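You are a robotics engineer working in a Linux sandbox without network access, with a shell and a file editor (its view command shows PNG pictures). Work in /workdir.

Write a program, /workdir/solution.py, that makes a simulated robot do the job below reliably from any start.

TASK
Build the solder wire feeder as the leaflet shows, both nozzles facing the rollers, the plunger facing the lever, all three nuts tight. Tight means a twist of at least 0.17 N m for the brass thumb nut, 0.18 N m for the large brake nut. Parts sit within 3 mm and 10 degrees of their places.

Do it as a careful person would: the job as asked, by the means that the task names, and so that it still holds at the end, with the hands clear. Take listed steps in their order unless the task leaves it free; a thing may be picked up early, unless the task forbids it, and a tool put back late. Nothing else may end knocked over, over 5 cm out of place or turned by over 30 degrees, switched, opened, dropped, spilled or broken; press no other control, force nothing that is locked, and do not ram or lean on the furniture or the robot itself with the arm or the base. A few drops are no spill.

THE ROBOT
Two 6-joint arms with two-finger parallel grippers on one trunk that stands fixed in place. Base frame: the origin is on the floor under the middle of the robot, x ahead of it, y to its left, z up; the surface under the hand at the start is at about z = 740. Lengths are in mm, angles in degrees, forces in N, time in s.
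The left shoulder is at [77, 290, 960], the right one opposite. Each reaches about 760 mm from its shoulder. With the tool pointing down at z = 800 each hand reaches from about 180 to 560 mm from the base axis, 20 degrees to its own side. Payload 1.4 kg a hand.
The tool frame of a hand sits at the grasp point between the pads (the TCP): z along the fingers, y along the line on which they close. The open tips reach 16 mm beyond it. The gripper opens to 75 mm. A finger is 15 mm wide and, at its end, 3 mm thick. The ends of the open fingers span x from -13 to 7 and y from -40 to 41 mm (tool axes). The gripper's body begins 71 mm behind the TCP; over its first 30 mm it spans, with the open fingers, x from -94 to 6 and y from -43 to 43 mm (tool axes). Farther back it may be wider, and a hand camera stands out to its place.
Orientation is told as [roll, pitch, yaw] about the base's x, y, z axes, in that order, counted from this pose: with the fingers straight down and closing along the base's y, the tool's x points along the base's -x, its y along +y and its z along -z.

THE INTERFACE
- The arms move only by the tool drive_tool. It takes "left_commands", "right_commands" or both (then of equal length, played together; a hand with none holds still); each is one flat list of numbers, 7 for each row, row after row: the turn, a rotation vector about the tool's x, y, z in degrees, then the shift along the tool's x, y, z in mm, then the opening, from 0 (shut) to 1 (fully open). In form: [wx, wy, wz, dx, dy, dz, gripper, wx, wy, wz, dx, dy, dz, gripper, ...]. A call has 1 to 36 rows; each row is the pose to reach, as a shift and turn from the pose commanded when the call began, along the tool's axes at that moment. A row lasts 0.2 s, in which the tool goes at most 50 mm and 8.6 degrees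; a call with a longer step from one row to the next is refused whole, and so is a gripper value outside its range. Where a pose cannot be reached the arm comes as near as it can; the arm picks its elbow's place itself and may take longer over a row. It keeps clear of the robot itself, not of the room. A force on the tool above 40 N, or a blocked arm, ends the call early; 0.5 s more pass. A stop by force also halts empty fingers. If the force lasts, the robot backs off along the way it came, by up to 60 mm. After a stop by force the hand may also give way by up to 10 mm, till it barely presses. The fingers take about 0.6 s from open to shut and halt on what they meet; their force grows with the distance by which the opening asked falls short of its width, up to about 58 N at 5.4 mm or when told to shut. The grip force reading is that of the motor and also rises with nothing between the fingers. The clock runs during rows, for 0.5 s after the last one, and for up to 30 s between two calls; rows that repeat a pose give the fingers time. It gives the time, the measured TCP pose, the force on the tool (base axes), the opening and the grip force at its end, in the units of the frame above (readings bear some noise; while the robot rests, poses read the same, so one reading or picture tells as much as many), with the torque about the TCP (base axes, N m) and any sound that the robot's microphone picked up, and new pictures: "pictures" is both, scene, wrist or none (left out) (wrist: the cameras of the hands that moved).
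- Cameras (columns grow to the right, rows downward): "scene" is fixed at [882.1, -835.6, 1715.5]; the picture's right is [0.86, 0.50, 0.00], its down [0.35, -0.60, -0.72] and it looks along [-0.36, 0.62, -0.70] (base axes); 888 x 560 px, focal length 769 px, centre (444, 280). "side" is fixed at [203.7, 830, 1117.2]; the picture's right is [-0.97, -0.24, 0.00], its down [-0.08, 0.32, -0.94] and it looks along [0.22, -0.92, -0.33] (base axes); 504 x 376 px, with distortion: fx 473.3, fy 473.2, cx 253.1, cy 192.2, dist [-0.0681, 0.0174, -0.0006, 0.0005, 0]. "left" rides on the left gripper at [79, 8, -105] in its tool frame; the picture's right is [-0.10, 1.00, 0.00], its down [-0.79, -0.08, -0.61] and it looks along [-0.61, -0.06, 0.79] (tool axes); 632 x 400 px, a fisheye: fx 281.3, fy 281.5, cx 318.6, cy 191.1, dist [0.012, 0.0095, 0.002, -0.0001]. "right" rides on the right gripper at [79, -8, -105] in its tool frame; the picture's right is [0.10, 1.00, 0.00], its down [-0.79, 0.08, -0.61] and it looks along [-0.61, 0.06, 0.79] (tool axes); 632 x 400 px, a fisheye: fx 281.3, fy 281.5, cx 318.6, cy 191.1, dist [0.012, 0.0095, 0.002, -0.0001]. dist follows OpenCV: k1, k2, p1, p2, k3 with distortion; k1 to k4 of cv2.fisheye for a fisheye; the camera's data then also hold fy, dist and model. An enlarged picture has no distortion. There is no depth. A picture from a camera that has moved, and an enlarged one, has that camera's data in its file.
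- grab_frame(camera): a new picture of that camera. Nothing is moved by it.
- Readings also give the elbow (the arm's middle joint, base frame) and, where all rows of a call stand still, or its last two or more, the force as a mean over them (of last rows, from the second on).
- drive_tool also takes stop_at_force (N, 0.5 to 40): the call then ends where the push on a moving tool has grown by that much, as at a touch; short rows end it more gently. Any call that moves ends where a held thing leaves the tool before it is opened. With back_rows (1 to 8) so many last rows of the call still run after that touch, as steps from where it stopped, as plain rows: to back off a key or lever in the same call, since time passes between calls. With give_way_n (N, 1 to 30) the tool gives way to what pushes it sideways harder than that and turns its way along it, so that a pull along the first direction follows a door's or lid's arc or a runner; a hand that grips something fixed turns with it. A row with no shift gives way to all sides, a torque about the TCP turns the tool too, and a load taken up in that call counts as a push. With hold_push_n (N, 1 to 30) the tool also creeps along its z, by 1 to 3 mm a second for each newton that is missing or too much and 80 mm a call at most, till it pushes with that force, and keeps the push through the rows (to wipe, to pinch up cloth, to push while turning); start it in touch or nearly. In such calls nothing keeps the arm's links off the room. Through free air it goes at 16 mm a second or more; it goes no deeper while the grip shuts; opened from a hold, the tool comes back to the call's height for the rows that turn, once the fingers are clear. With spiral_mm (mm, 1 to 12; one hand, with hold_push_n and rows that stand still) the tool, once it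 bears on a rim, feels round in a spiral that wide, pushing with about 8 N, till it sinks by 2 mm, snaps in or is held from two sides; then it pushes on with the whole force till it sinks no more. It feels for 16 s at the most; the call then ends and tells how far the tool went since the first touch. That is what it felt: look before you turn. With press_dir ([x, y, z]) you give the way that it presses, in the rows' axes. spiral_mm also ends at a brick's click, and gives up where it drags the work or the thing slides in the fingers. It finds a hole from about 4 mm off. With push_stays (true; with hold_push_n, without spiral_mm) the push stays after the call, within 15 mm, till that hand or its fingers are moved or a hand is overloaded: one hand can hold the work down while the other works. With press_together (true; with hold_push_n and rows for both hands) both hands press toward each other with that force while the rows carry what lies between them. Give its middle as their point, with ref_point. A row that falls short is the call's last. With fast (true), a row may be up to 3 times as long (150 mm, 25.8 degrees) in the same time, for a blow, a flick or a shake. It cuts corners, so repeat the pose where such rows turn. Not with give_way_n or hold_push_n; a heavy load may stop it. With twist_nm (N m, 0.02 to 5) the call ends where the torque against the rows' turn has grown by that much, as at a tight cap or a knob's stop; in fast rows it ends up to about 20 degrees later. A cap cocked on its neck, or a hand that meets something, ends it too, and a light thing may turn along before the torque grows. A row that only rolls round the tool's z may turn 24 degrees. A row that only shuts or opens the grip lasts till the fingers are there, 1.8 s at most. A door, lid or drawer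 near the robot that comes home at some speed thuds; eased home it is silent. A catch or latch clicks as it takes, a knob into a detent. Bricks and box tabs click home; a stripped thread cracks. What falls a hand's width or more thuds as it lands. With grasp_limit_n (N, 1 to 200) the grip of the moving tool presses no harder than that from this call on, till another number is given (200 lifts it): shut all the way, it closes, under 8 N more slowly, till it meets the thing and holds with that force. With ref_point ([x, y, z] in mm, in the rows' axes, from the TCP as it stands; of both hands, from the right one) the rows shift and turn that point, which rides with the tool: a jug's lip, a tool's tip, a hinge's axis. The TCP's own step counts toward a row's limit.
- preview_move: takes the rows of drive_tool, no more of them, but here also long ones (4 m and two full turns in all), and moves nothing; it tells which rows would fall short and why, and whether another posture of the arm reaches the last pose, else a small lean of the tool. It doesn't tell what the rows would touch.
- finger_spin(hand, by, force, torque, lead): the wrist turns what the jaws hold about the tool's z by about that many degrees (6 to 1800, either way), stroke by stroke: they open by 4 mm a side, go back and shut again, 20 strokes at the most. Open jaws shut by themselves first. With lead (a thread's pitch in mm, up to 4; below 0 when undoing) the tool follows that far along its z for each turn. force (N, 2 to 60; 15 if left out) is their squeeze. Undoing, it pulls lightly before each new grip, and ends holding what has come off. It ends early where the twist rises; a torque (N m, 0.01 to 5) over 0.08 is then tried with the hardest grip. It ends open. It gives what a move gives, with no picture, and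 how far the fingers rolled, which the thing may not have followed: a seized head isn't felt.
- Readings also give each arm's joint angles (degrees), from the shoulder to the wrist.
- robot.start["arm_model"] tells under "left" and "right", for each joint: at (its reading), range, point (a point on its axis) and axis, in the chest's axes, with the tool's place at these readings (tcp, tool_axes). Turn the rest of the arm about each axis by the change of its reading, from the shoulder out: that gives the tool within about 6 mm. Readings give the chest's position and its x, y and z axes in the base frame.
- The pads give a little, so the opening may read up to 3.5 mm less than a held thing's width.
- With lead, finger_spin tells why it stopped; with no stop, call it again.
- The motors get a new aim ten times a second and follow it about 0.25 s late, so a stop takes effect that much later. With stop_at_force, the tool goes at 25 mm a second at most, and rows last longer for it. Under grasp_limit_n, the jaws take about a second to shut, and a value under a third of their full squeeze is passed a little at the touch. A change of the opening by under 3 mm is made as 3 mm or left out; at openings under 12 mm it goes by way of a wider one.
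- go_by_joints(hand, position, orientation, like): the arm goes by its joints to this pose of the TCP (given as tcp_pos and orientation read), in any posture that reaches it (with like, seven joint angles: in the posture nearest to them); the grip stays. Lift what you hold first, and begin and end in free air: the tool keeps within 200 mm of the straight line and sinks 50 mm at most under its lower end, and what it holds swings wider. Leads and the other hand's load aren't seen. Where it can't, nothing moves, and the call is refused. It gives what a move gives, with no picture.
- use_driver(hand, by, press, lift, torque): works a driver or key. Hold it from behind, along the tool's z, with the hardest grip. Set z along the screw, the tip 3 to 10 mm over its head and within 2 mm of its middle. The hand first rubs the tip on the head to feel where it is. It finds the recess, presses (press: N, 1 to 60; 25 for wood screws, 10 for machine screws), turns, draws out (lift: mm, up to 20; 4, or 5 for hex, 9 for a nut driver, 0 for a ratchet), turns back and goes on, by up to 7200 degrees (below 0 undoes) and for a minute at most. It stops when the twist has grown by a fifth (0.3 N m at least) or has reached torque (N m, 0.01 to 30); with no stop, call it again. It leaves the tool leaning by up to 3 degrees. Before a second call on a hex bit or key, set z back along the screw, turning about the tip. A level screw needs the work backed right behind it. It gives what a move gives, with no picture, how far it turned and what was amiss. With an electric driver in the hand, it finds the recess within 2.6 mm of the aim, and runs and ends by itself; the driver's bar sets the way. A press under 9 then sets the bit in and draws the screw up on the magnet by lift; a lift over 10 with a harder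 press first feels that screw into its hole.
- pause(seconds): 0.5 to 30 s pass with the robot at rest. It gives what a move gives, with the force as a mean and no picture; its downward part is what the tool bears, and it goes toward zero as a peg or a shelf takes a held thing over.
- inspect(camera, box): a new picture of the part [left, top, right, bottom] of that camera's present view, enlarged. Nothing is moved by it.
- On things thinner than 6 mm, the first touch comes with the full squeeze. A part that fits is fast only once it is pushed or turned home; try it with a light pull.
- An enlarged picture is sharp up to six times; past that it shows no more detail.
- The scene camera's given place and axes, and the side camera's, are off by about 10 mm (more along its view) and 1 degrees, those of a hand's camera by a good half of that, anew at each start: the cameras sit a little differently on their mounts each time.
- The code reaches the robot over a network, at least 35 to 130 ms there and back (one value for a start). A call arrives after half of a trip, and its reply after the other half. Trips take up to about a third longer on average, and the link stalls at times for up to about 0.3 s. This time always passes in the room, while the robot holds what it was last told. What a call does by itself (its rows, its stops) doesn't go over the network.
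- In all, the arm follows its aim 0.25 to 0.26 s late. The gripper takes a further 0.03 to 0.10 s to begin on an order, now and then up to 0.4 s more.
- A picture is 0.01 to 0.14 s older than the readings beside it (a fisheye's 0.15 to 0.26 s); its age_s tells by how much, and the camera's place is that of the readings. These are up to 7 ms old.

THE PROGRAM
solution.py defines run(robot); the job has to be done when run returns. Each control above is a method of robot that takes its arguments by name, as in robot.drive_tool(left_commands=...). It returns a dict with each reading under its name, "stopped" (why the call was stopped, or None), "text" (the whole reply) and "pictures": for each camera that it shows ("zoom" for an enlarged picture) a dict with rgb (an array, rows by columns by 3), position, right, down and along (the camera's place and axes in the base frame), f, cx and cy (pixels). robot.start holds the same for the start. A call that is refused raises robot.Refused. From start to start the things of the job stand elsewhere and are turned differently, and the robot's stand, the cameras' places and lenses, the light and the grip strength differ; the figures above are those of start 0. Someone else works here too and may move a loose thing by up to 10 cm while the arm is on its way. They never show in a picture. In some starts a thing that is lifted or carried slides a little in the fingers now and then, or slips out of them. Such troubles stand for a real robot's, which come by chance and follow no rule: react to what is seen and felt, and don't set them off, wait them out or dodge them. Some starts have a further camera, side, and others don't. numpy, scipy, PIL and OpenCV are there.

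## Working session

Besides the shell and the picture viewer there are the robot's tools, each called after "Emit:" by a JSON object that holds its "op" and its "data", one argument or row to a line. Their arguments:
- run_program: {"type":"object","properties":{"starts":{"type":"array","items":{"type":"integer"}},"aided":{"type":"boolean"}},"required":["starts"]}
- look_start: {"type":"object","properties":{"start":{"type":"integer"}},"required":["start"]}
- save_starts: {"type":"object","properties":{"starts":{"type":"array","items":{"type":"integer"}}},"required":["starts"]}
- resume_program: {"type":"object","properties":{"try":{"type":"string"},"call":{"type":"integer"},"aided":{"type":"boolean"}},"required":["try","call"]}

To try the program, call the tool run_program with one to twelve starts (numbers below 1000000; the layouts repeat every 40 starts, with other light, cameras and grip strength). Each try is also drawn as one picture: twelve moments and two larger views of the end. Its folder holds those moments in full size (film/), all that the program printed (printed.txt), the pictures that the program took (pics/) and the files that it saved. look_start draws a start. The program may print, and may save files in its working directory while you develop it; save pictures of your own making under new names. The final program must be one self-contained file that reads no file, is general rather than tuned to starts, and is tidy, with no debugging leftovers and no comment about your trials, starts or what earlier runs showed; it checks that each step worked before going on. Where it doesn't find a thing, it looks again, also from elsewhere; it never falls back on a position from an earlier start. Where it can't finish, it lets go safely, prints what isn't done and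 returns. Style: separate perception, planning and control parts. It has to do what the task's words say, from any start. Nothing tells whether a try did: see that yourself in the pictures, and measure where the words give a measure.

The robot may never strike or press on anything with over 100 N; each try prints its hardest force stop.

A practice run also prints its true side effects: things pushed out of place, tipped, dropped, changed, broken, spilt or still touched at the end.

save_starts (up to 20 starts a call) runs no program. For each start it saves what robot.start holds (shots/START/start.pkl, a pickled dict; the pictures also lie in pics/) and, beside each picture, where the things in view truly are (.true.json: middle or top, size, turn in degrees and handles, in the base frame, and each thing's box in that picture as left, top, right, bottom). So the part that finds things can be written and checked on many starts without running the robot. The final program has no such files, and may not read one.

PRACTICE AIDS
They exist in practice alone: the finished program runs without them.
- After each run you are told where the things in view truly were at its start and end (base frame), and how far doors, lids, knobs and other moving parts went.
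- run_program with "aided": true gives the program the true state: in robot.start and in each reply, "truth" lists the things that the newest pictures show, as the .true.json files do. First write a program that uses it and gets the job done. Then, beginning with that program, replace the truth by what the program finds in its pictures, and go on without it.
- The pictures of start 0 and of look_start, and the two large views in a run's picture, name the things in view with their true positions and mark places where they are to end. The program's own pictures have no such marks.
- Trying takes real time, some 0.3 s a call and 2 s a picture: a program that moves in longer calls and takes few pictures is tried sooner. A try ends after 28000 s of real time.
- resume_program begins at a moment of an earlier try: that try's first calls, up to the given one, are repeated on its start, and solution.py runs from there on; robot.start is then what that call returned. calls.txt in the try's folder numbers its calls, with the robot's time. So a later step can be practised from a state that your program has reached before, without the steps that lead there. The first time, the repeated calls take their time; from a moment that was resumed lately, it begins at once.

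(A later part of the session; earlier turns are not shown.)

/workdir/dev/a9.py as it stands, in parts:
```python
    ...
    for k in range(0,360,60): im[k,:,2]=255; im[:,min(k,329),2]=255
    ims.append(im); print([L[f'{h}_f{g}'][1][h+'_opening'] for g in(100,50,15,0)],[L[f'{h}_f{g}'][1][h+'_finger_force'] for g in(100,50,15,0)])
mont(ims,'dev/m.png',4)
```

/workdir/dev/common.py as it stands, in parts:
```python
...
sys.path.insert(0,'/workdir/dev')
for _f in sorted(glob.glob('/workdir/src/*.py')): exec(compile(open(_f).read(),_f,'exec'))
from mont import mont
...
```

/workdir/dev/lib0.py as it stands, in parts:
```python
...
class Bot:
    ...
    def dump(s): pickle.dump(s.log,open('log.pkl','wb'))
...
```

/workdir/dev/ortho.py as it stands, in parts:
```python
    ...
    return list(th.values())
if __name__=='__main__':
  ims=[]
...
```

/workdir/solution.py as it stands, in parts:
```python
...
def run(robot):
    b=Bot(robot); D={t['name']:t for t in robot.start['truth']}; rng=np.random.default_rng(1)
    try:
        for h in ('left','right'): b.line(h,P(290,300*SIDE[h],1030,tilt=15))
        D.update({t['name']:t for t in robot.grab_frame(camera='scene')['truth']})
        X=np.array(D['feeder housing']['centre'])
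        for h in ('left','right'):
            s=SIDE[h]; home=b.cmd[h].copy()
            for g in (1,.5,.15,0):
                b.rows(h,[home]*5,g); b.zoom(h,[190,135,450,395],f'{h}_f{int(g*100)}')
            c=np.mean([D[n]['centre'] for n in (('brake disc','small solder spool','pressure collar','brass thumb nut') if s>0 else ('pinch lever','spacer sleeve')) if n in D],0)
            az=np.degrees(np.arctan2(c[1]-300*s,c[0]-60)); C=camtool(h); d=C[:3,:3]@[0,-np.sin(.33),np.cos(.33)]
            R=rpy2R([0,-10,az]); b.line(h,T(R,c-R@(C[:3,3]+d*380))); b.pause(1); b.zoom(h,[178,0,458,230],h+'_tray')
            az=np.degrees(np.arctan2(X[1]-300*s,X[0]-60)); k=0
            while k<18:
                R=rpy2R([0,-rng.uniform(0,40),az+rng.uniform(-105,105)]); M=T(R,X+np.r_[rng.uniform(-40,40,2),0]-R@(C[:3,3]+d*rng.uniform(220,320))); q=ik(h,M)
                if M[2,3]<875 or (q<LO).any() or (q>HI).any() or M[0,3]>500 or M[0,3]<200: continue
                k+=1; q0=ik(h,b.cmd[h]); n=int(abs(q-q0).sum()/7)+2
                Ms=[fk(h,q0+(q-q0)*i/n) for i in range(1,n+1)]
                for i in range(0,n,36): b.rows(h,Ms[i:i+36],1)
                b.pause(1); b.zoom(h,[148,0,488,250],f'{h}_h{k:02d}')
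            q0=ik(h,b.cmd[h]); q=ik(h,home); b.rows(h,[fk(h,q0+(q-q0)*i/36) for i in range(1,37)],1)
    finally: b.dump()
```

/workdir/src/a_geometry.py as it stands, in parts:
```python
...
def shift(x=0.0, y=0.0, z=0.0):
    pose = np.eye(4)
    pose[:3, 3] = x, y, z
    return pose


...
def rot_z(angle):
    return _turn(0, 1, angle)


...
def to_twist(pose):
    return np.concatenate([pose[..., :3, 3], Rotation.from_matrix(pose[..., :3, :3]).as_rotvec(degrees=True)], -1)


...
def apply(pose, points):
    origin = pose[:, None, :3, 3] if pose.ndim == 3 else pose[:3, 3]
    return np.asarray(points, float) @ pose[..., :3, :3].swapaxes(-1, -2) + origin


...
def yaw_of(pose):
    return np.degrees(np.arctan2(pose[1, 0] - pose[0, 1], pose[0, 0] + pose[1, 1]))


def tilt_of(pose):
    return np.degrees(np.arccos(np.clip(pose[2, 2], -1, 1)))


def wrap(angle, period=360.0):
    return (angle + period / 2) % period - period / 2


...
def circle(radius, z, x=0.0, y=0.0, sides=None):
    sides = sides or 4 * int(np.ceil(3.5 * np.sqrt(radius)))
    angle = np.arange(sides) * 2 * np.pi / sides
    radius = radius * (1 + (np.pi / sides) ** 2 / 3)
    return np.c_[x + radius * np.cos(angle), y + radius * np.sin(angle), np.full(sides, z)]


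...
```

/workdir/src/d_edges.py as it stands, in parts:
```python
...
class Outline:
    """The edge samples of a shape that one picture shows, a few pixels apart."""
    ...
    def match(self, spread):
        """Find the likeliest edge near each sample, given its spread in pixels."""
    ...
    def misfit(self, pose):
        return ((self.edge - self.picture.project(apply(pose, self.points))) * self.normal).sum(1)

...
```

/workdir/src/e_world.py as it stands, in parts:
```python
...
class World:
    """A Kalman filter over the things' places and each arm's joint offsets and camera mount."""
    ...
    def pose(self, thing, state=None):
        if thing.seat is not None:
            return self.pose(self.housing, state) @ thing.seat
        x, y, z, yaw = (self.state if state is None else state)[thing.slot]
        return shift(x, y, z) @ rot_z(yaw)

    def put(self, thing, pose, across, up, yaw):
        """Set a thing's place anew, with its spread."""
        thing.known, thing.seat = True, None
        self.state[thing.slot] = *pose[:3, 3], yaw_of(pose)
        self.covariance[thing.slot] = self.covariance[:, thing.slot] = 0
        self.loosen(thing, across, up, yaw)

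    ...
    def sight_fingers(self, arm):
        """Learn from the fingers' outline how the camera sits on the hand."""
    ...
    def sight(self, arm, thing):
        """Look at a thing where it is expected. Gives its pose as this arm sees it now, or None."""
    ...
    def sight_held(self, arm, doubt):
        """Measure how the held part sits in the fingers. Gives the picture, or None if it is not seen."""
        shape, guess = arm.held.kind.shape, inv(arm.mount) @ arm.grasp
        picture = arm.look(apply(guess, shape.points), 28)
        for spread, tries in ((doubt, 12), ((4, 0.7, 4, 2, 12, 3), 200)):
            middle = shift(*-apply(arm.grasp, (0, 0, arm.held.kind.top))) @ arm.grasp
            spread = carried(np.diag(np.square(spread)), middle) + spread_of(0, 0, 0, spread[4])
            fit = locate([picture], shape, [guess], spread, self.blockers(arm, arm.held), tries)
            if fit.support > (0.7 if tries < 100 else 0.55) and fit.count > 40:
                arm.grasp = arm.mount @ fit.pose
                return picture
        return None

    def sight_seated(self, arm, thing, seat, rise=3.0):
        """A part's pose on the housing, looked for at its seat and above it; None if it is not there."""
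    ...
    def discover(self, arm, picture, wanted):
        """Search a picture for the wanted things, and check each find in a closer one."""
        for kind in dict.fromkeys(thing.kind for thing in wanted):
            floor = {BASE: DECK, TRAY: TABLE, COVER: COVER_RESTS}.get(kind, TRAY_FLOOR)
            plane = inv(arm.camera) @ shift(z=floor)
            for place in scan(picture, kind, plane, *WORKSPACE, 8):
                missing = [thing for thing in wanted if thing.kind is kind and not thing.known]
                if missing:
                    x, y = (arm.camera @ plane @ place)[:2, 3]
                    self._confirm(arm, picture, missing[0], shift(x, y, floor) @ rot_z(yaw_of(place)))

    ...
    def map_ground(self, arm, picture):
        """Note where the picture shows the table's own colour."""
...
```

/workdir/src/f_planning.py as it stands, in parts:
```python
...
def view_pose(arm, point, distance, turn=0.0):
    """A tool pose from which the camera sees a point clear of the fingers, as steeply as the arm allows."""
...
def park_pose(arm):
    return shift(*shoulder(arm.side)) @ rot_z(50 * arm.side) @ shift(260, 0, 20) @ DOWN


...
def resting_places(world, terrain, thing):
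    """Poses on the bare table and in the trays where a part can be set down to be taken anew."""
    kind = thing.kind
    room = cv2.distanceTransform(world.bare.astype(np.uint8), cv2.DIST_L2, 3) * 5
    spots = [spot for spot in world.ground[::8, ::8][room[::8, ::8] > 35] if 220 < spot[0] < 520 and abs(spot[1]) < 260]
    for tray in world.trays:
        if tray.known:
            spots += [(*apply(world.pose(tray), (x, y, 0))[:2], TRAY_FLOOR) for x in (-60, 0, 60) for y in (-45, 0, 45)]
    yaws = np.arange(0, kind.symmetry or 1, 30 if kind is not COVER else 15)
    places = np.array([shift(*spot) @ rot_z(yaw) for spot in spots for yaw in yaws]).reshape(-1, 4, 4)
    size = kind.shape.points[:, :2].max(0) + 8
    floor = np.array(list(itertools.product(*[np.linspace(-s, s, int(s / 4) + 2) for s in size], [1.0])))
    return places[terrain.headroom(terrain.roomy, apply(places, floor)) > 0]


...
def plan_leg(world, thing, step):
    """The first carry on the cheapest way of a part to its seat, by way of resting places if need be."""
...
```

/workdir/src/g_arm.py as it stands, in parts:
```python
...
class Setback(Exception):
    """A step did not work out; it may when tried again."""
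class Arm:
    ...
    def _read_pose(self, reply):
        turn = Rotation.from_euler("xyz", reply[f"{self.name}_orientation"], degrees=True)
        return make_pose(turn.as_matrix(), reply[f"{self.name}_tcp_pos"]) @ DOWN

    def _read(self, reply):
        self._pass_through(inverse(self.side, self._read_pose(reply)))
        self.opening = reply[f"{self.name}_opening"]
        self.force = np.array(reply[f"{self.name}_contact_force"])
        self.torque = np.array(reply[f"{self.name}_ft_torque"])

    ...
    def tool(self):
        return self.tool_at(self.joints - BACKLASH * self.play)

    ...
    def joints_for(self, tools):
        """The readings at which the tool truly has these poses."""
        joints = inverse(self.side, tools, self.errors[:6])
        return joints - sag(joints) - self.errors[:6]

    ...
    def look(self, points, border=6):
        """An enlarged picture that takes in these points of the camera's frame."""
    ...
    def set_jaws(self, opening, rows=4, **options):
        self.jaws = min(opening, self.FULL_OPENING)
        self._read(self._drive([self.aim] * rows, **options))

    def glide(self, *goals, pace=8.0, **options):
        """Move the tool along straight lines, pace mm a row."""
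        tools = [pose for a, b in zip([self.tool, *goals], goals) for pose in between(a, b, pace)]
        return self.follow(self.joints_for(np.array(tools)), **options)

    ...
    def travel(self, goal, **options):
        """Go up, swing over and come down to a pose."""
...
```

```bash
cd /workdir && python3 - <<'EOF'
s=open('src/e_world.py').read()
s=s.replace('''                arm.grasp = arm.mount @ fit.pose
''','''                spin = 0 if arm.held.kind.symmetry else yaw_of(inv(guess) @ fit.pose)
                arm.grasp = arm.mount @ fit.pose @ rot_z(-spin)
''')
open('src/e_world.py','w').write(s)
EOF
cat > src/h_skills.py <<'EOF'
# =============================================================================
# Control: the job
# =============================================================================

FRESH_GRASP = (1.2, 0.5, 1.2, 1, 1.5, 2)
SAME_GRASP = (0.4, 0.3, 0.4, 0.1, 0.15, 0.1)


def alike(pose, model, kind):
    """A part's pose, turned to that one of its like poses which is nearest to the model."""
    turn = yaw_of(inv(pose) @ model)
    return pose @ rot_z(turn - wrap(turn, kind.symmetry) if kind.symmetry else turn)


def upright(pose):
    return shift(*pose[:3, 3]) @ rot_z(yaw_of(pose))


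class Fitter:
    def __init__(self, robot):
        self.arms = [Arm(robot, "left"), Arm(robot, "right")]
        self.world = World(self.arms)
        self.parked = set()

    def use(self, arm):
        """Clear the way for one arm."""
        for other in set(self.arms) - self.parked - {arm}:
            other.travel(park_pose(other), rest=0)
        self.parked = set(self.arms) - {arm}

    # ----- finding things

    def view(self, arm, point, distance, turn=0.0):
        self.use(arm)
        arm.travel(view_pose(arm, np.array([*point[:2], COVER_RESTS]), distance, turn), jaws=arm.FULL_OPENING)

    def look_around(self, arm, wanted):
        picture = arm.look(np.array([(-0.55, -0.3, 1), (0.55, -0.3, 1)]))
        self.world.discover(arm, picture, [thing for thing in wanted if not thing.known])
        self.world.map_ground(arm, picture)

    def search(self, thing, near):
        """Look for a thing from one place after another, beginning near a point."""
        points = [near[:2], *itertools.product((330, 480, 620), (-400, -200, 0, 200, 400))]
        for point in sorted(points, key=lambda p: norm(np.subtract(p, near[:2]))):
            for turn in (0, 45):
                if thing.known:
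                    return
                arm = self.arms[0 if point[1] >= 0 else 1]
                self.view(arm, point, 360, turn * arm.side)
                self.look_around(arm, [thing])
        if not thing.known:
            raise Setback(f"the {thing.kind.name} is nowhere to be seen")

    def survey(self):
        world = self.world
        for arm, tray in zip(self.arms, world.trays):
            middle = world.pose(world.housing)[:2, 3] if world.housing.known else (400, 0)
            self.view(arm, middle, 380)
            calibrated = world.sight_fingers(arm)
            self.look_around(arm, [world.housing]) if not world.housing.known else world.sight(arm, world.housing)
            self.search(world.housing, middle)
            for turn in (-65, 65):
                self.view(arm, world.pose(world.housing)[:2, 3], 270, turn * arm.side)
                calibrated = calibrated or world.sight_fingers(arm)
                world.sight(arm, world.housing)
            self.view(arm, (350, 130 * arm.side), 380)
            self.look_around(arm, [])
            self.view(arm, (490, 320 * arm.side), 400)
            self.look_around(arm, [tray])
            if tray.known:
                self.view(arm, world.pose(tray)[:2, 3], 340)
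            self.look_around(arm, [tray] + [part for part in world.parts if part.kind is not COVER])
        for part in world.parts:
            self.search(part, (600, 0))

    # ----- carrying

    def pick(self, leg, thing):
        arm, world, kind = leg.arm, self.world, thing.kind
        self.use(arm)
        tip = apply(leg.grip.tool, FINGERTIP)[2]
        hover = shift(z=kind.shape.points[:, 2].max() - tip + 18)
        arm.travel(hover @ leg.start @ leg.grip.tool, jaws=leg.grip.width + 14)
        for attempt in range(5):
            seen = world.sight(arm, thing)
            if seen is None:
                thing.known = False
                raise Setback(f"the {kind.name} is not where it was")
            seen = alike(upright(seen), leg.start, kind)
            goal = seen @ leg.grip.tool
            error = to_twist(inv(arm.tool) @ goal)
            note("pick", attempt, error)
            if norm(error[:3]) < 1.3 and norm(error[3:]) < 2.5:
                break
            way = [shift(z=arm.tool[2, 3] - goal[2, 3] - 8) @ goal, goal] if attempt == 0 else [goal]
            if arm.glide(*way, pace=5, stop_at_force=12):
                raise Setback(f"the fingers met something beside the {kind.name}")
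        grasp = inv(arm.tool) @ seen
        arm.set_jaws(0, 6)
        note("closed", arm.opening, arm.force)
        arm.held, arm.grasp = thing, shift(y=-grasp[1, 3]) @ grasp
        arm.glide(shift(z=28) @ arm.tool)
        if abs(arm.opening + 1 - leg.grip.width) > 4 or not world.sight_held(arm, FRESH_GRASP):
            raise Setback(f"the {kind.name} is not in the fingers")
        note("grasp", to_twist(leg.grip.tool @ arm.grasp))

    def let_go(self, arm, width):
        arm.set_jaws(width + 7)
        arm.held = None
        arm.glide(shift(z=30) @ arm.tool, pace=6)

    def set_down(self, leg, thing):
        arm = leg.arm
        arm.travel(shift(z=12) @ leg.end @ inv(arm.grasp))
        self.world.sight_held(arm, SAME_GRASP)
        stopped = arm.glide(shift(z=-2) @ leg.end @ inv(arm.grasp), pace=2, stop_at_force=6)
        note("set down", stopped, to_twist(inv(leg.end) @ arm.tool @ arm.grasp), arm.force)
        self.world.put(thing, leg.end, 2, 1, 2)
        self.let_go(arm, leg.grip.width + 4)

    def align(self, leg, step):
        arm, world = leg.arm, self.world
        for attempt in range(7):
            housing = world.sight(arm, world.housing)
            if housing is None or not world.sight_held(arm, SAME_GRASP):
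                raise Setback("the part or the housing is out of sight")
            seat = alike(housing @ step.seat, arm.tool @ arm.grasp, step.kind)
            above = seat @ shift(z=step.entry + 2.5)
            error = inv(above) @ arm.tool @ arm.grasp
            ends = np.outer((-0.8, 0.8), (step.kind.shape.points[:, 0].min(), 0, 0))
            note("align", attempt, to_twist(error))
            if norm((apply(error, ends) - ends)[:, :2], axis=1).max() < 0.6 and abs(error[2, 3]) < 1.5 and tilt_of(error) < 1:
                break
            arm.glide(above @ inv(arm.grasp), pace=2.5)
        return seat

    def insert(self, leg, thing, step):
        arm, world = leg.arm, self.world
        arm.travel(shift(z=step.entry + 10) @ leg.end @ inv(arm.grasp))
        for attempt in range(4):
            seat = self.align(leg, step)
            stopped = arm.glide(seat @ shift(z=step.entry - 4 if step.pitch else -1) @ inv(arm.grasp), pace=2, stop_at_force=10)
            error = to_twist(inv(seat) @ arm.tool @ arm.grasp)
            note("down", stopped, error, arm.force)
            if error[2] < step.entry - 2.5 or step.pitch:
                break
            arm.glide(seat @ shift(z=step.entry + 7) @ inv(arm.grasp))
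        if step.pitch:
            return
        self.let_go(arm, leg.grip.width)
        thing.seat = step.seat
        arm.set_jaws(60)
        seen = world.sight_seated(arm, thing, step.seat, step.entry + 1)
        note("seated", None if seen is None else to_twist(inv(step.seat) @ seen))

    def fit(self, step):
        world = self.world
        for attempt in range(6):
            loose = [part for part in world.parts if part.kind is step.kind and part.seat is None]
            for part in loose:
                self.search(part, world.pose(part)[:2, 3])
            thing = loose[0]
            leg = plan_leg(world, thing, step)
            note("leg", leg)
            try:
                self.pick(leg, thing)
            except Setback as setback:
                print(setback)
                leg.arm.held = None
                continue
            if leg.final:
                return self.insert(leg, thing, step)
            self.set_down(leg, thing)


def run(robot):
    fitter = Fitter(robot)
    fitter.survey()
    for step in LEAFLET[:10]:
        fitter.fit(step)
EOF
cat > dev/hook.py <<'EOF'


# ---------------------------------------------------------------- dev hook
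import time as _time, pickle as _pickle, os as _os, traceback as _tb
np.set_printoptions(suppress=True, linewidth=220, precision=2)
_S = dict(calls=0, t=0.0, n=0, t0=_time.time(), log=None)


def note(*a):
    def f(x):
        if isinstance(x, Leg):
            t = x.end @ x.grip.tool
            return (f"{x.arm.name} w{x.grip.width} tilt{180 - tilt_of(t):.0f} tip{apply(x.grip.tool, FINGERTIP).round()} final={x.final} cost{x.cost:.2f} "
                    f"to{x.end[:3, 3].round()} q{x.arm.joints_for(x.start @ x.grip.tool).round()}->{x.arm.joints_for(t).round()}")
        return f"{x:.2f}" if isinstance(x, float) else str(x)
    if _S['log'] is None:
        _S['log'] = open('log.txt', 'w')
    print(f"[{_S['calls']} {_S['t']:.0f}s {_time.time() - _S['t0']:.0f}r]", *map(f, a), file=_S['log'], flush=True)


class _Robot:
    def __init__(s, r):
        s.r, s.start, s.Refused = r, r.start, r.Refused

    def __getattr__(s, n):
        def call(**k):
            _S['calls'] += 1
            r = getattr(s.r, n)(**k)
            _S['t'] = r.get('t', _S['t'])
            if 't' in r:
                _S['last'] = r
            extra = [l for l in r.get('text', '').split('\n') if l and not l.startswith(('t:', 'left_', 'right_', 'chest', 'left joints', 'right joints'))]
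            if extra and n not in ('inspect', 'grab_frame'):
                note('  TEXT', n, ' | '.join(extra)[:400])
            return r
        return call


_locate = locate


def locate(pictures, shape, guesses, doubt, blockers=(), tries=40, finalists=3):
    fit = _locate(pictures, shape, guesses, doubt, blockers, tries, finalists)
    name = next((k for k, v in globals().items() if isinstance(v, Kind) and v.shape is shape), 'other')
    import sys
    who = sys._getframe(1).f_code.co_name
    if who == '_confirm' and fit.support < 0.5:
        return fit
    _S['n'] += 1
    pic = pictures[0]
    im = np.ascontiguousarray(pic.rgb[:, :, ::-1])
    o = Outline(pic, shape, fit.pose, blockers)
    if len(o):
        o.match(np.full(len(o), 1.2))
        for u, e, t in zip(o.pixels, o.misfit(fit.pose), o.trust):
            cv2.circle(im, tuple(np.round(u * 8).astype(int).tolist()), 7, (0, 255, 0) if abs(e) < 1 and t > .2 else (0, 0, 255), -1, cv2.LINE_AA, 3)
    _os.makedirs('fits', exist_ok=True)
    cv2.imwrite(f"fits/{_S['n']:03d}.jpg", im[::-1, ::-1])
    note(f"    fit#{_S['n']} {who} {name} s={fit.support:.2f} n={fit.count}")
    return fit


def _save(f, tag):
    w = f.world
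    _pickle.dump(dict(state=w.state, cov=w.covariance, things=[{k: v for k, v in vars(t).items() if k != 'kind'} for t in w.things], rests=w.cover_rests, bare=w.bare,
                      arms=[{k: (w.things.index(v) if isinstance(v, Thing) else v) for k, v in vars(a).items() if k not in ('robot', 'errors')} for a in f.arms],
                      parked=[a in f.parked for a in f.arms]), open(f'ck{_S["calls"]}.pkl', 'wb'))
    note('=====', tag, 'checkpoint', _S['calls'])


def _load(robot, path):
    d = _pickle.load(open(path, 'rb'))
    robot.start = dict(robot.start, pictures={a['name']: a['lens'] for a in d['arms']})
    for a in d['arms']:
        n = a['name']
        for k, v in ((n + '_orientation', [0, 0, 0]), (n + '_tcp_pos', [300, 0, 900]), (n + '_opening', 0), (n + '_contact_force', [0] * 3), (n + '_ft_torque', [0] * 3), (n + '_finger_force', 0)):
            robot.start.setdefault(k, v)
    f = Fitter(robot)
    w = f.world
    w.state[:] = d['state']
    w.covariance, w.cover_rests, w.bare = d['cov'], d['rests'], d['bare']
    for t, v in zip(w.things, d['things']):
        vars(t).update(v)
    for a, v in zip(f.arms, d['arms']):
        vars(a).update(v)
        a.held = None if v['held'] is None else w.things[v['held']]
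    f.parked = {a for a, p in zip(f.arms, d['parked']) if p}
    _S['calls'] = int(path.split('ck')[-1][:-4])
    return f


_fit = Fitter.fit


def _fit_step(self, step):
    _save(self, f'step {LEAFLET.index(step)} {step.kind.name}')
    return _fit(self, step)


Fitter.fit = _fit_step
_run, _print = run, print


def print(*a, **k):
    if 'file' not in k:
        note('PRINT', *a)
    _print(*a, **k)


def run(robot):
    try:
        (experiment if 'experiment' in globals() else _run)(_Robot(robot))
    except Exception:
        note(_tb.format_exc())
        raise
    note('END')
EOF
cat > dev/build.sh <<'EOF'
#!/bin/bash
# build.sh [final | experiment.py]
cd /workdir
python3 - "$@" <<'PY'
import sys,glob,re
s='\n\n'.join(open(f).read() for f in sorted(glob.glob('src/*.py')))
if sys.argv[1:]==['final']: s=re.sub(r'(?m)^ *note\(.*\n','',s)
else: s+=open('dev/hook.py').read()+''.join('\n\n'+open(f).read() for f in sys.argv[1:])
open('solution.py','w').write(s); exec(compile(s,'solution.py','exec'),{'__name__':'__main__'}); print('built',len(s.split('\n')),'lines')
PY
EOF
chmod +x dev/build.sh; dev/build.sh
```

```text
built 1461 lines
```

Emit:
{"op": "run_program", "data": {
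  "starts": [0]
}}

```text
start 0: the program ran to its end; ended at 591 s after 482 calls; force stops 0; side effects: wf nut1 is still touched; picture: runs/014_start0/film.png
truly, at the start (base frame, mm): feeder housing middle [373.0, -12.0, 787.0], turned 158.0 degrees; drive roller middle [333.0, -257.0, 751.0], turned -82.0 degrees; pinch lever middle [452.0, -276.0, 756.0], turned -82.0 degrees; pinch roller middle [341.0, -316.0, 751.0], turned -82.0 degrees; spring block middle [465.0, -390.0, 754.0], turned -82.0 degrees; wire guide middle [396.0, -253.0, 755.0], turned 8.0 degrees; wire guide middle [405.0, -322.0, 755.0], turned 8.0 degrees; spacer sleeve middle [349.0, -375.0, 757.0], turned -82.0 degrees; spacer sleeve middle [355.0, -420.0, 757.0], turned -82.0 degrees; amber roller cover middle [564.0, -52.0, 754.0], turned -94.0 degrees; brake disc middle [450.0, 274.0, 748.0], turned -81.0 degrees; small solder spool middle [538.0, 357.0, 760.0], turned -81.0 degrees; pressure collar middle [461.0, 205.0, 749.0], turned -81.0 degrees; brass thumb nut middle [551.0, 275.0, 751.0], turned 99.0 degrees; brass thumb nut middle [561.0, 216.0, 751.0], turned 99.0 degrees; large brake nut middle [439.0, 343.0, 751.0], turned 99.0 degrees
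truly, at the end (base frame, mm): feeder housing middle [373.0, -12.0, 787.0], turned 158.0 degrees; drive roller middle [340.0, 16.0, 789.0], turned -22.0 degrees; pinch lever middle [330.0, -10.0, 786.0], turned -21.0 degrees; pinch roller middle [331.0, -10.0, 789.0], turned -24.0 degrees; spring block middle [357.0, -46.0, 784.0], turned -22.0 degrees; wire guide middle [308.0, 14.0, 785.0], turned -22.0 degrees; wire guide middle [363.0, -8.0, 785.0], turned 158.0 degrees; spacer sleeve middle [268.0, 11.0, 787.0], turned -5.0 degrees; spacer sleeve middle [402.0, -4.0, 787.0], turned -24.0 degrees; amber roller cover middle [335.0, 2.0, 803.0], turned 158.0 degrees; brake disc middle [450.0, 274.0, 748.0], turned -81.0 degrees; small solder spool middle [538.0, 357.0, 760.0], turned -81.0 degrees; pressure collar middle [461.0, 205.0, 749.0], turned -81.0 degrees; brass thumb nut middle [551.0, 275.0, 751.0], turned 99.0 degrees; brass thumb nut middle [404.0, -3.0, 821.0], turned 65.0 degrees; large brake nut middle [439.0, 343.0, 751.0], turned 99.0 degrees
```

```bash
cd /workdir && grep -v 'fit#' runs/014_start0/log.txt | cut -c1-230; grep 'fit#' runs/014_start0/log.txt | awk '{k=$5" "$6; sub("s=","",$7); a[k]=a[k]" "$7} END{for(k in a) print k, substr(a[k],1,200)}' | sort
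```

```text
[66 91s 176r] ===== step 0 drive roller checkpoint 66
[66 91s 176r] leg right w28 tilt10 tip[0. 0. 3.] final=True cost2.01 to[336.  13. 782.] q[  8.  20. 135.  12.  91.  15.]->[49. 41. 90. 37. 87. -4.]
[69 101s 187r] pick 0 [ 3.76 -3.17 29.03  0.15 -0.36  0.66]
[71 104s 192r] pick 1 [ 0.62  1.39 -0.85 -0.12 -0.15 -0.17]
[73 106s 195r] pick 2 [ 0.16  1.55 -0.35 -0.08  0.03 -0.19]
[75 108s 198r] pick 3 [ 0.91  1.32 -0.02 -0.06  0.1  -0.18]
[77 109s 201r] pick 4 [-1.37  0.12 -0.19 -0.06 -0.16  0.17]
[79 113s 205r] closed 26.60 [-2.5  0.1  0. ]
[81 115s 209r] grasp [ 0.07 -0.06 -0.11 -0.02  0.09  0.06]
[84 120s 221r] align 0 [-3.38  0.07  5.74 -0.33 -0.02 -0.08]
[87 122s 227r] align 1 [ 1.23 -2.25 -1.13 -0.68  0.17 -0.12]
[90 125s 234r] align 2 [-0.22 -0.9  -1.55 -0.5   0.08  0.11]
[93 127s 241r] align 3 [-0.31 -0.61 -1.08 -0.06 -0.    0.12]
[96 129s 247r] align 4 [ 1.49  0.05  0.39  0.12 -0.06 -0.09]
[99 131s 253r] align 5 [-1.53 -2.01 -0.42 -0.41  0.13  0.12]
[102 133s 259r] align 6 [ 1.97  2.44  2.24  0.29 -0.13 -0.14]
[104 139s 266r] down None [-0.26 -0.28 -0.57 -0.22  0.06  0.02] [-3.  -3.3  4.7]
[109 144s 275r] seated [ 0.26  0.36 -0.3   0.14 -0.03 -0.13]
[109 144s 275r] ===== step 1 pinch lever checkpoint 109
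[109 144s 275r] leg right w6 tilt20 tip[ 0.  0. 12.] final=True cost2.62 to[326. -14. 774.] q[  3.  31. 116.  10.  86.  -4.]->[ 46.  28. 112.  19.  80. -21.]
[111 150s 282r] pick 0 [11.15 -1.42 29.6  -0.08  0.02  0.07]
[113 153s 286r] pick 1 [-0.28  0.68 -0.61 -0.02 -0.11 -0.1 ]
[114 155s 289r] closed 4.40 [-2.9 -0.4  2.1]
[116 157s 293r] grasp [ 0.12 -0.06  1.02  0.98  0.08 -0.02]
[119 162s 305r] align 0 [-2.46 -1.91  7.03 -0.49  0.23 -0.1 ]
[122 165s 312r] align 1 [ 0.37 -2.57 -1.07 -0.44  0.21 -0.49]
[125 167s 319r] align 2 [-0.11 -0.82  0.38  0.06  0.01 -0.29]
[128 169s 326r] align 3 [-0.   -1.43  0.17 -0.03 -0.11  0.18]
[131 171s 333r] align 4 [-0.71 -1.89  0.32 -0.14  0.1  -0.06]
[134 174s 339r] align 5 [ 0.01 -0.11  0.61  0.02  0.05 -0.06]
[135 176s 342r]   TEXT drive_tool stopped in row 5 (right hand): the force on the tool changed by as much as was asked; the commanded pose now lies on the row's line, as far along as the tool got
[135 176s 342r] down stopped in row 5 (right hand): the force on the tool changed by as much as was asked; the commanded pose now lies on the row's line, as far along as the tool got [-0.95 -1.16 12.92  0.2   0.12 -0.01] [-1.  -0.
[138 177s 348r] align 0 [ 1.83 -0.3   3.24 -0.29 -0.51  0.11]
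[141 180s 354r] align 1 [ 0.11 -0.85 -2.19 -0.36 -0.21  0.31]
[144 182s 360r] align 2 [ 2.34  1.34  0.61 -0.09 -0.19 -0.15]
[147 184s 366r] align 3 [ 0.03  0.14 -1.16 -0.23 -0.12  0.09]
[148 188s 370r] down None [-0.15 -0.58 -1.18 -0.6   0.    0.08] [1.6 0.9 7.5]
[153 193s 379r] seated [ 0.28 -0.26 -0.13 -0.86  0.09  0.04]
[153 193s 379r] ===== step 2 spring block checkpoint 153
[153 193s 379r] leg right w22 tilt10 tip[ 0.  0. 11.] final=True cost2.12 to[353. -47. 774.] q[-13.  43.  94.  31.  84. -20.]->[ 42.  34. 100.  34.  83. -26.]
[155 199s 385r] pick 0 [10.41  0.77 29.05 -0.49  0.23  0.23]
[157 202s 390r] pick 1 [ 2.14 -0.3   2.36 -0.27  0.22  0.21]
[159 204s 393r] pick 2 [ 1.69  0.46  2.01 -0.24  0.22  0.21]
[161 206s 396r] pick 3 [-1.38 -0.33  3.09 -0.18  0.11 -0.18]
[163 207s 399r] pick 4 [ 3.43  0.74  0.45 -0.16  0.19  0.08]
[165 211s 403r] closed 21.10 [5. 0. 1.]
[167 213s 406r] grasp [-0.03  1.85  0.07 -0.47 -0.25  0.1 ]
[170 219s 416r] align 0 [ 1.1  -3.6   6.09 -0.01  0.55  0.17]
[173 221s 422r] align 1 [-1.17 -0.18 -1.89  0.19  0.26 -0.18]
[176 223s 427r] align 2 [-0.02  0.9  -1.08  0.4  -0.06 -0.18]
[179 225s 433r] align 3 [-0.93 -0.8  -0.3  -0.01  0.1   0.24]
[182 228s 438r] align 4 [-0.81 -0.74 -0.22 -0.03  0.11  0.09]
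[185 230s 443r] align 5 [ 0.19 -1.14  0.63 -0.    0.05 -0.12]
[188 232s 448r] align 6 [-0.41 -2.11  1.08 -0.17  0.15  0.05]
[190 236s 452r]   TEXT drive_tool stopped in row 6 (right hand): the force on the tool changed by as much as was asked; the commanded pose now lies on the row's line, as far along as the tool got
[190 236s 452r] down stopped in row 6 (right hand): the force on the tool changed by as much as was asked; the commanded pose now lies on the row's line, as far along as the tool got [-1.61 -3.48  8.48 -0.24  0.16 -0.03] [-2.4 -3.
[193 237s 458r] align 0 [ 0.29  0.32  1.31  0.21 -0.04 -0.03]
[194 240s 460r]   TEXT drive_tool stopped in row 6 (right hand): the force on the tool changed by as much as was asked; the commanded pose now lies on the row's line, as far along as the tool got
[194 240s 460r] down stopped in row 6 (right hand): the force on the tool changed by as much as was asked; the commanded pose now lies on the row's line, as far along as the tool got [ 0.88  2.23  8.67  0.54 -0.2  -0.06] [2.1 2.9 
[197 241s 466r] align 0 [-1.69 -2.71  2.55 -0.37  0.23 -0.09]
[200 244s 472r] align 1 [-0.91 -1.23 -2.91 -0.21  0.14 -0.09]
[203 246s 477r] align 2 [-0.75 -0.88 -3.05 -0.15  0.1  -0.09]
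[206 248s 483r] align 3 [-2.09 -3.54 -1.31 -0.54  0.3  -0.11]
[209 251s 490r] align 4 [-0.84 -1.09 -1.98 -0.16  0.09 -0.11]
[212 253s 496r] align 5 [-1.1  -1.78 -0.99 -0.19  0.12 -0.1 ]
[215 255s 502r] align 6 [-0.19 -0.23 -1.8   0.01  0.01 -0.08]
[217 259s 507r]   TEXT drive_tool stopped in row 5 (right hand): the force on the tool changed by as much as was asked; the commanded pose now lies on the row's line, as far along as the tool got
[217 259s 507r] down stopped in row 5 (right hand): the force on the tool changed by as much as was asked; the commanded pose now lies on the row's line, as far along as the tool got [-2.23 -4.94  8.39 -0.63  0.33 -0.04] [-3.4 -2.
[220 260s 513r] align 0 [-0.01 -0.23  2.06  0.17 -0.07 -0.04]
[223 262s 520r] align 1 [-0.69 -1.62  1.47 -0.2   0.12 -0.04]
[226 265s 526r] align 2 [-0.2  -0.67 -2.11  0.03  0.01 -0.06]
[229 267s 532r] align 3 [ 0.67  1.06 -2.11  0.36 -0.18 -0.06]
[232 269s 538r] align 4 [-0.4  -0.92 -0.71  0.07 -0.01 -0.02]
[235 271s 545r] align 5 [-0.44 -0.89 -0.78  0.07 -0.01 -0.01]
[238 273s 551r] align 6 [-0.42 -0.76 -0.67  0.04 -0.   -0.03]
[240 278s 555r] down None [ 0.1   0.32 -1.55  0.29 -0.12 -0.03] [ 0.  -0.1  5.6]
[245 283s 564r] seated [-0.27 -0.54 -1.19  0.28  0.05 -0.03]
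[245 283s 564r] ===== step 3 pinch roller checkpoint 245
[245 283s 564r] leg right w27 tilt10 tip[0. 0. 3.] final=True cost2.01 to[323. -15. 782.] q[ -4.  21. 134.  12.  87.  -4.]->[ 48.  35. 100.  33.  86. -10.]
[247 289s 569r] pick 0 [ 7.65 -3.32 26.83 -0.05  0.1   0.02]
[249 292s 574r] pick 1 [-0.05 -2.   -1.95  0.04 -0.24 -0.28]
[251 293s 579r] pick 2 [-0.47 -1.71 -1.74  0.19 -0.12 -0.07]
[253 295s 583r] pick 3 [-0.14 -0.15 -1.5  -0.21 -0.07 -0.07]
[255 297s 586r] pick 4 [-0.49 -0.46 -1.28 -0.18 -0.05  0.13]
[257 301s 590r] closed 25.50 [-0.3 -0.6 -0.1]
[259 303s 594r] grasp [-0.9  -0.22  0.97 -0.32  0.49 -0.19]
[262 308s 604r] align 0 [0.5  3.66 6.84 0.22 0.24 0.  ]
[265 311s 611r] align 1 [ 0.09 -1.62 -2.97  0.19  0.38 -0.  ]
[268 313s 617r] align 2 [ 0.76  0.57 -2.53 -0.17  0.28  0.  ]
[271 315s 623r] align 3 [ 1.03  0.51 -2.09 -0.15  0.21  0.  ]
[274 318s 629r] align 4 [ 0.35  0.31 -1.3  -0.03  0.14  0.  ]
[275 321s 632r]   TEXT drive_tool stopped in row 12 (right hand): the force on the tool changed by as much as was asked; the commanded pose now lies on the row's line, as far along as the tool got
[275 321s 632r] down stopped in row 12 (right hand): the force on the tool changed by as much as was asked; the commanded pose now lies on the row's line, as far along as the tool got [ 0.98  0.18 -0.48  0.01  0.36 -0.  ] [-0.1  0
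[280 327s 640r] seated [-0.29 -0.92 -0.14  0.2   0.    0.29]
[280 327s 640r] ===== step 4 wire guide checkpoint 280
[280 327s 640r] leg right w12 tilt0 tip[ 0.  0. 15.] final=True cost2.65 to[361. -14. 774.] q[ -3.  37. 105.  36.  88. -11.]->[  49.   37.   97.   44.   88. -108.]
[282 333s 645r] pick 0 [-0.59  0.59 25.19 -0.08 -0.44  0.54]
[284 336s 648r] pick 1 [-0.5   0.94 -0.44  0.   -0.25 -0.34]
[285 338s 651r] closed 10.70 [-0.9 -0.3  1.6]
[287 340s 654r] grasp [ 0.61 -0.32  1.1  -0.43 -0.12  0.22]
[291 349s 668r] align 0 [ 1.86 -1.68  8.69 -0.   -0.62 -0.17]
[294 351s 674r] align 1 [ 0.17  0.37 -0.83  0.31 -0.02  0.03]
[295 354s 677r]   TEXT drive_tool stopped in row 5 (right hand): the force on the tool changed by as much as was asked; the commanded pose now lies on the row's line, as far along as the tool got
[295 354s 677r] down stopped in row 5 (right hand): the force on the tool changed by as much as was asked; the commanded pose now lies on the row's line, as far along as the tool got [0.26 0.55 6.06 0.14 0.03 0.09] [ 1.1 -0.5 -1.6
[300 359s 685r] seated [ 0.22  0.46 -0.73  0.32 -0.89 -0.06]
[300 359s 685r] ===== step 5 wire guide checkpoint 300
[300 359s 685r] leg right w12 tilt10 tip[ 0.  0. 16.] final=True cost2.31 to[298.  12. 774.] q[  7.  27. 120.  20.  88.  -0.]->[51. 35. 98. 41. 97. 73.]
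[303 368s 695r] pick 0 [ 3.58 -1.92 26.52  0.44 -0.37  0.93]
[305 371s 699r] pick 1 [-0.56  0.95  0.99  0.09 -0.07 -0.32]
[307 373s 702r] pick 2 [ 1.69  0.36 -0.02 -0.21  0.12 -0.32]
[309 374s 705r] pick 3 [1.96 0.06 0.49 0.09 0.27 0.06]
[311 376s 708r] pick 4 [-1.21  0.1   1.85  0.09 -0.57  0.09]
[313 380s 711r] closed 10.70 [-1.7 -0.5  1.1]
[315 382s 715r] grasp [ 1.49 -0.47  0.46 -0.75 -0.38 -0.17]
[318 387s 726r] align 0 [-3.1   0.79 12.61 -0.17  0.37  0.46]
[321 390s 733r] align 1 [ 3.98 -0.43  2.62 -0.09  0.17 -0.51]
[324 392s 740r] align 2 [ 1.67 -0.43  1.32 -0.16  0.04 -0.1 ]
[327 394s 745r] align 3 [ 0.99  0.13  1.41 -0.09  0.02 -0.18]
[330 396s 750r] align 4 [ 0.8  -0.25  1.36 -0.11  0.02 -0.16]
[333 398s 756r] align 5 [ 0.43 -0.37  0.82 -0.14  0.08 -0.12]
[334 402s 759r] down None [-0.09 -0.43  1.34 -0.16  0.09 -0.05] [ 0.2 -0.7  1.1]
[339 407s 767r] seated [ 0.68 -0.33 -0.41 -0.45 -0.72 -0.32]
[339 407s 767r] ===== step 6 spacer sleeve checkpoint 339
[339 407s 767r] leg right w15 tilt10 tip[ 0.  0. 12.] final=True cost2.00 to[395.  -7. 774.] q[-24.  26. 124.  18.  87.  -2.]->[41. 46. 79. 42. 88.  3.]
[341 413s 772r] pick 0 [ 7.24  2.29 33.07 -0.19 -0.24 -0.32]
[343 417s 776r] pick 1 [-1.39 -1.98  0.09  0.01 -0.37 -0.02]
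[345 418s 778r] pick 2 [-1.07 -0.37  0.86  0.12 -0.1   0.04]
[347 420s 782r] pick 3 [ 1.91  0.03  0.35 -0.    0.    0.04]
[349 422s 784r] pick 4 [-0.87  0.6   0.63 -0.02 -0.09 -0.1 ]
[350 424s 787r] closed 13.70 [-0.5  1.3  0.1]
[352 426s 791r] grasp [ 0.97 -0.22 -0.04 -0.01  0.17  0.1 ]
[355 432s 804r] align 0 [-0.23  1.46  8.75 -0.07  0.07 -0.  ]
[358 434s 810r] align 1 [-0.17 -3.18  1.78 -0.03  0.22 -0.  ]
[361 437s 816r] align 2 [-0.2  -1.04  0.75  0.03  0.15  0.  ]
[364 439s 822r] align 3 [-0.03 -0.94  0.79  0.02  0.1   0.  ]
[367 441s 828r] align 4 [ 0.02 -0.94  0.88  0.02  0.07  0.  ]
[370 443s 834r] align 5 [ 0.02 -0.91  1.02  0.01  0.04  0.  ]
[373 445s 840r] align 6 [-1.28 -0.96 -0.33 -0.01  0.26 -0.  ]
[375 452s 853r] down None [-0.82 -0.78  0.64  0.01  0.13 -0.1 ] [-0.3 -1.4  2.1]
[380 458s 862r] seated [-0.43  0.42  0.22  0.    0.    0.41]
[380 458s 862r] ===== step 7 spacer sleeve checkpoint 380
[380 458s 862r] leg right w15 tilt10 tip[ 0.  0. 12.] final=True cost2.00 to[261.   7. 774.] q[-16.  22. 129.  16.  89.   4.]->[ 57.  31. 106.  30.  88.  -1.]
[382 464s 869r] pick 0 [ 8.25  0.21 33.25  0.1  -0.41 -0.02]
[384 467s 873r] pick 1 [-0.36 -0.99  2.61 -0.02 -0.33  0.28]
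[386 469s 876r] pick 2 [-1.84  0.    1.42 -0.05 -0.33  0.08]
[388 470s 879r] pick 3 [ 3.46 -0.41  1.86 -0.02  0.18  0.06]
[390 472s 882r] pick 4 [-0.47  0.57  1.14 -0.08 -0.28 -0.08]
[392 476s 885r] closed 13.70 [ 0.8 -0.7 -0.4]
[394 478s 889r] grasp [ 1.77 -0.26  0.2  -0.04 -0.06  0.03]
[397 484s 901r] align 0 [-2.28  1.57  9.62  0.41  0.31  0.  ]
[400 486s 906r] align 1 [-0.37  1.13  1.82  0.29  0.31 -0.  ]
[403 488s 911r] align 2 [-1.26 -3.23  0.83  0.01  0.22 -0.  ]
[406 490s 917r] align 3 [-0.47 -2.24 -0.17  0.07 -0.01  0.  ]
[409 493s 922r] align 4 [-0.   -1.34  1.1   0.07  0.1  -0.  ]
[412 495s 928r] align 5 [-0.78 -1.28 -0.3   0.06  0.15  0.  ]
[415 497s 933r] align 6 [ 0.98 -0.98  1.36  0.06 -0.2   0.  ]
[417 505s 941r] down None [-0.64  0.17 -0.23 -0.02  0.32  0.04] [0.4 0.1 4.8]
[422 510s 949r] seated [-0.1  -0.16  0.17  0.02  0.01 -0.3 ]
[422 510s 949r] ===== step 8 cover checkpoint 422
[422 510s 949r] leg right w56 tilt30 tip[-20.   0.  -2.] final=True cost2.81 to[327.  -0. 801.] q[ 19.  70.  45.  50.  61. -64.]->[ 58.  32. 103.  37. 118.  79.]
[424 516s 955r] pick 0 [12.95  8.7  20.58  0.11 -0.21 -0.61]
[426 519s 959r] pick 1 [ 1.36 -0.9   0.36  0.15 -0.12 -0.18]
[428 521s 962r] pick 2 [ 0.92 -0.62  0.29  0.17  0.01  0.05]
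[429 523s 964r] closed 54.80 [6.8 1.9 0.2]
[431 525s 969r] grasp [-0.25 -0.38  0.71  0.05 -0.03 -0.45]
[435 532s 980r] align 0 [-4.96  0.51  8.9  -0.22  0.76  0.62]
[438 535s 987r] align 1 [ 0.23 -0.14  1.29 -0.14  0.58 -0.07]
[439 539s 992r] down None [-0.12 -1.04  0.44 -0.21  0.07  0.12] [-3.  -3.6  2.5]
[444 544s 999r] seated [-0.54  0.74  0.73  0.06 -0.11  0.06]
[444 544s 999r] ===== step 9 brass nut checkpoint 444
[444 544s 1000r] leg left w25 tilt10 tip[0. 0. 6.] final=True cost3.30 to[396. -10. 806.] q[ 8. 65. 52. 53. 88. -1.]->[41. 47. 72. 51. 88. -0.]
[447 556s 1009r] pick 0 [ 2.14 -5.74 21.55  0.06 -0.05 -0.05]
[449 559s 1014r] pick 1 [-2.02 -2.75 -5.13  0.11 -0.56 -0.26]
[451 561s 1017r] pick 2 [ 3.72 -0.37 -2.48  0.14  0.65 -0.11]
[453 562s 1022r] pick 3 [-2.31 -0.13 -5.71  0.13 -0.26 -0.05]
[455 564s 1024r] pick 4 [ 2.33 -3.08 -1.18  0.14  0.22  0.37]
[457 568s 1028r] closed 23.30 [ 2.4 -0.1  0.3]
[459 570s 1032r] grasp [-0.75  0.06  4.41 -0.12  0.55 -0.34]
[462 575s 1043r] align 0 [-0.5   0.45  1.94  0.26  0.63  0.  ]
[465 577s 1051r] align 1 [-2.8   2.01 -0.06 -0.12  0.35  0.  ]
[468 579s 1060r] align 2 [-0.82  1.7  -1.13 -0.24  0.61  0.  ]
[471 581s 1069r] align 3 [-0.98  1.68 -0.99 -0.2   0.22 -0.  ]
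[474 584s 1078r] align 4 [-0.86  1.72 -0.95 -0.19  0.13 -0.  ]
[477 586s 1087r] align 5 [-0.86  1.77 -0.83 -0.11  0.15 -0.  ]
[480 588s 1096r] align 6 [-0.9   1.71 -0.94  0.03  0.21 -0.  ]
[482 591s 1104r]   TEXT drive_tool stopped in row 3 (left hand): the force on the tool changed by as much as was asked; the commanded pose now lies on the row's line, as far along as the tool got
[482 591s 1104r] down stopped in row 3 (left hand): the force on the tool changed by as much as was asked; the commanded pose now lies on the row's line, as far along as the tool got [-0.58  1.71  9.87  0.03  0.15  0.  ] [-0.3  0.
[482 591s 1104r] END
_confirm BASE  0.91 0.93
_confirm BRAKE_NUT  0.80 0.82
_confirm BRASS_NUT  0.86 0.96 0.90 0.94
_confirm COLLAR  0.81 0.96
_confirm COVER  0.96 0.99
_confirm DISC  0.94 0.99
_confirm DRIVE  0.54 0.58 0.50 0.81 0.70
_confirm GUIDE  0.71 0.55 0.52 0.50 0.90 0.88 0.94 0.84
_confirm LEVER  0.99 0.98
_confirm PINCH  0.53 0.79 0.68 0.60 0.88 0.70 0.58 0.58 1.00 1.00
_confirm SLEEVE  0.58 0.53 0.72 0.72 0.98 1.00 1.00 1.00
_confirm SPOOL  0.90 0.91
_confirm SPRING  0.59 0.52 0.55 0.50 0.60 0.95 0.86
_confirm TRAY  0.97 0.97 0.93 0.98
sight BASE  0.89 0.86 0.27 0.89 0.88 0.83 0.88 0.92 0.88 0.87 0.87 0.86 0.88 0.92 0.89 0.95 0.94 0.92 0.94 0.91 0.93 0.90 0.94 0.90 0.92 0.91 0.94 0.94 0.93 0.94 0.93 0.95 0.93 0.92 0.94 0.93 0.92 0.95 0.92 0.94
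sight BRASS_NUT  0.89 0.85 0.87 0.88 0.88
sight COVER  0.92 0.90 0.90
sight DRIVE  0.91 0.95 0.95 0.95 0.94
sight GUIDE  0.84 0.79 0.84 0.88 0.85 0.85 0.86
sight LEVER  0.98 0.97
sight PINCH  0.99 0.98 0.98 0.99 0.99
sight SLEEVE  0.97 0.93 0.92 0.91 0.91 1.00 0.86 0.88 0.87 0.86
sight SPRING  0.88 0.81 0.79 0.81 0.76
sight_fingers other  1.00 0.99
sight_held BRASS_NUT  0.91 0.91 0.92 0.92 0.92 0.92 0.93 0.91
sight_held COVER  0.88 0.88 0.84
sight_held DRIVE  0.98 0.93 0.94 0.94 0.94 0.95 0.95 0.96
sight_held GUIDE  0.78 0.83 0.80 0.88 0.86 0.86 0.87 0.85 0.87 0.85
sight_held LEVER  0.98 0.97 0.96 0.96 0.96 0.97 0.96 0.96 0.97 0.96 0.96
sight_held PINCH  0.94 0.90 0.93 0.93 0.93 0.91
sight_held SLEEVE  0.91 0.92 0.91 0.90 0.90 0.89 0.90 0.87 0.90 0.94 0.91 0.94 0.90 0.90 0.94 0.88
sight_held SPRING  0.77 0.75 0.77 0.77 0.79 0.78 0.79 0.77 0.77 0.77 0.78 0.79 0.80 0.78 0.78 0.77 0.77 0.79 0.77 0.77 0.77 0.78 0.77
sight_seated COVER  0.96
sight_seated DRIVE  0.81
sight_seated GUIDE  0.84 0.83
sight_seated LEVER  0.95
sight_seated PINCH  0.96
sight_seated SLEEVE  0.86 0.90
sight_seated SPRING  0.91
```

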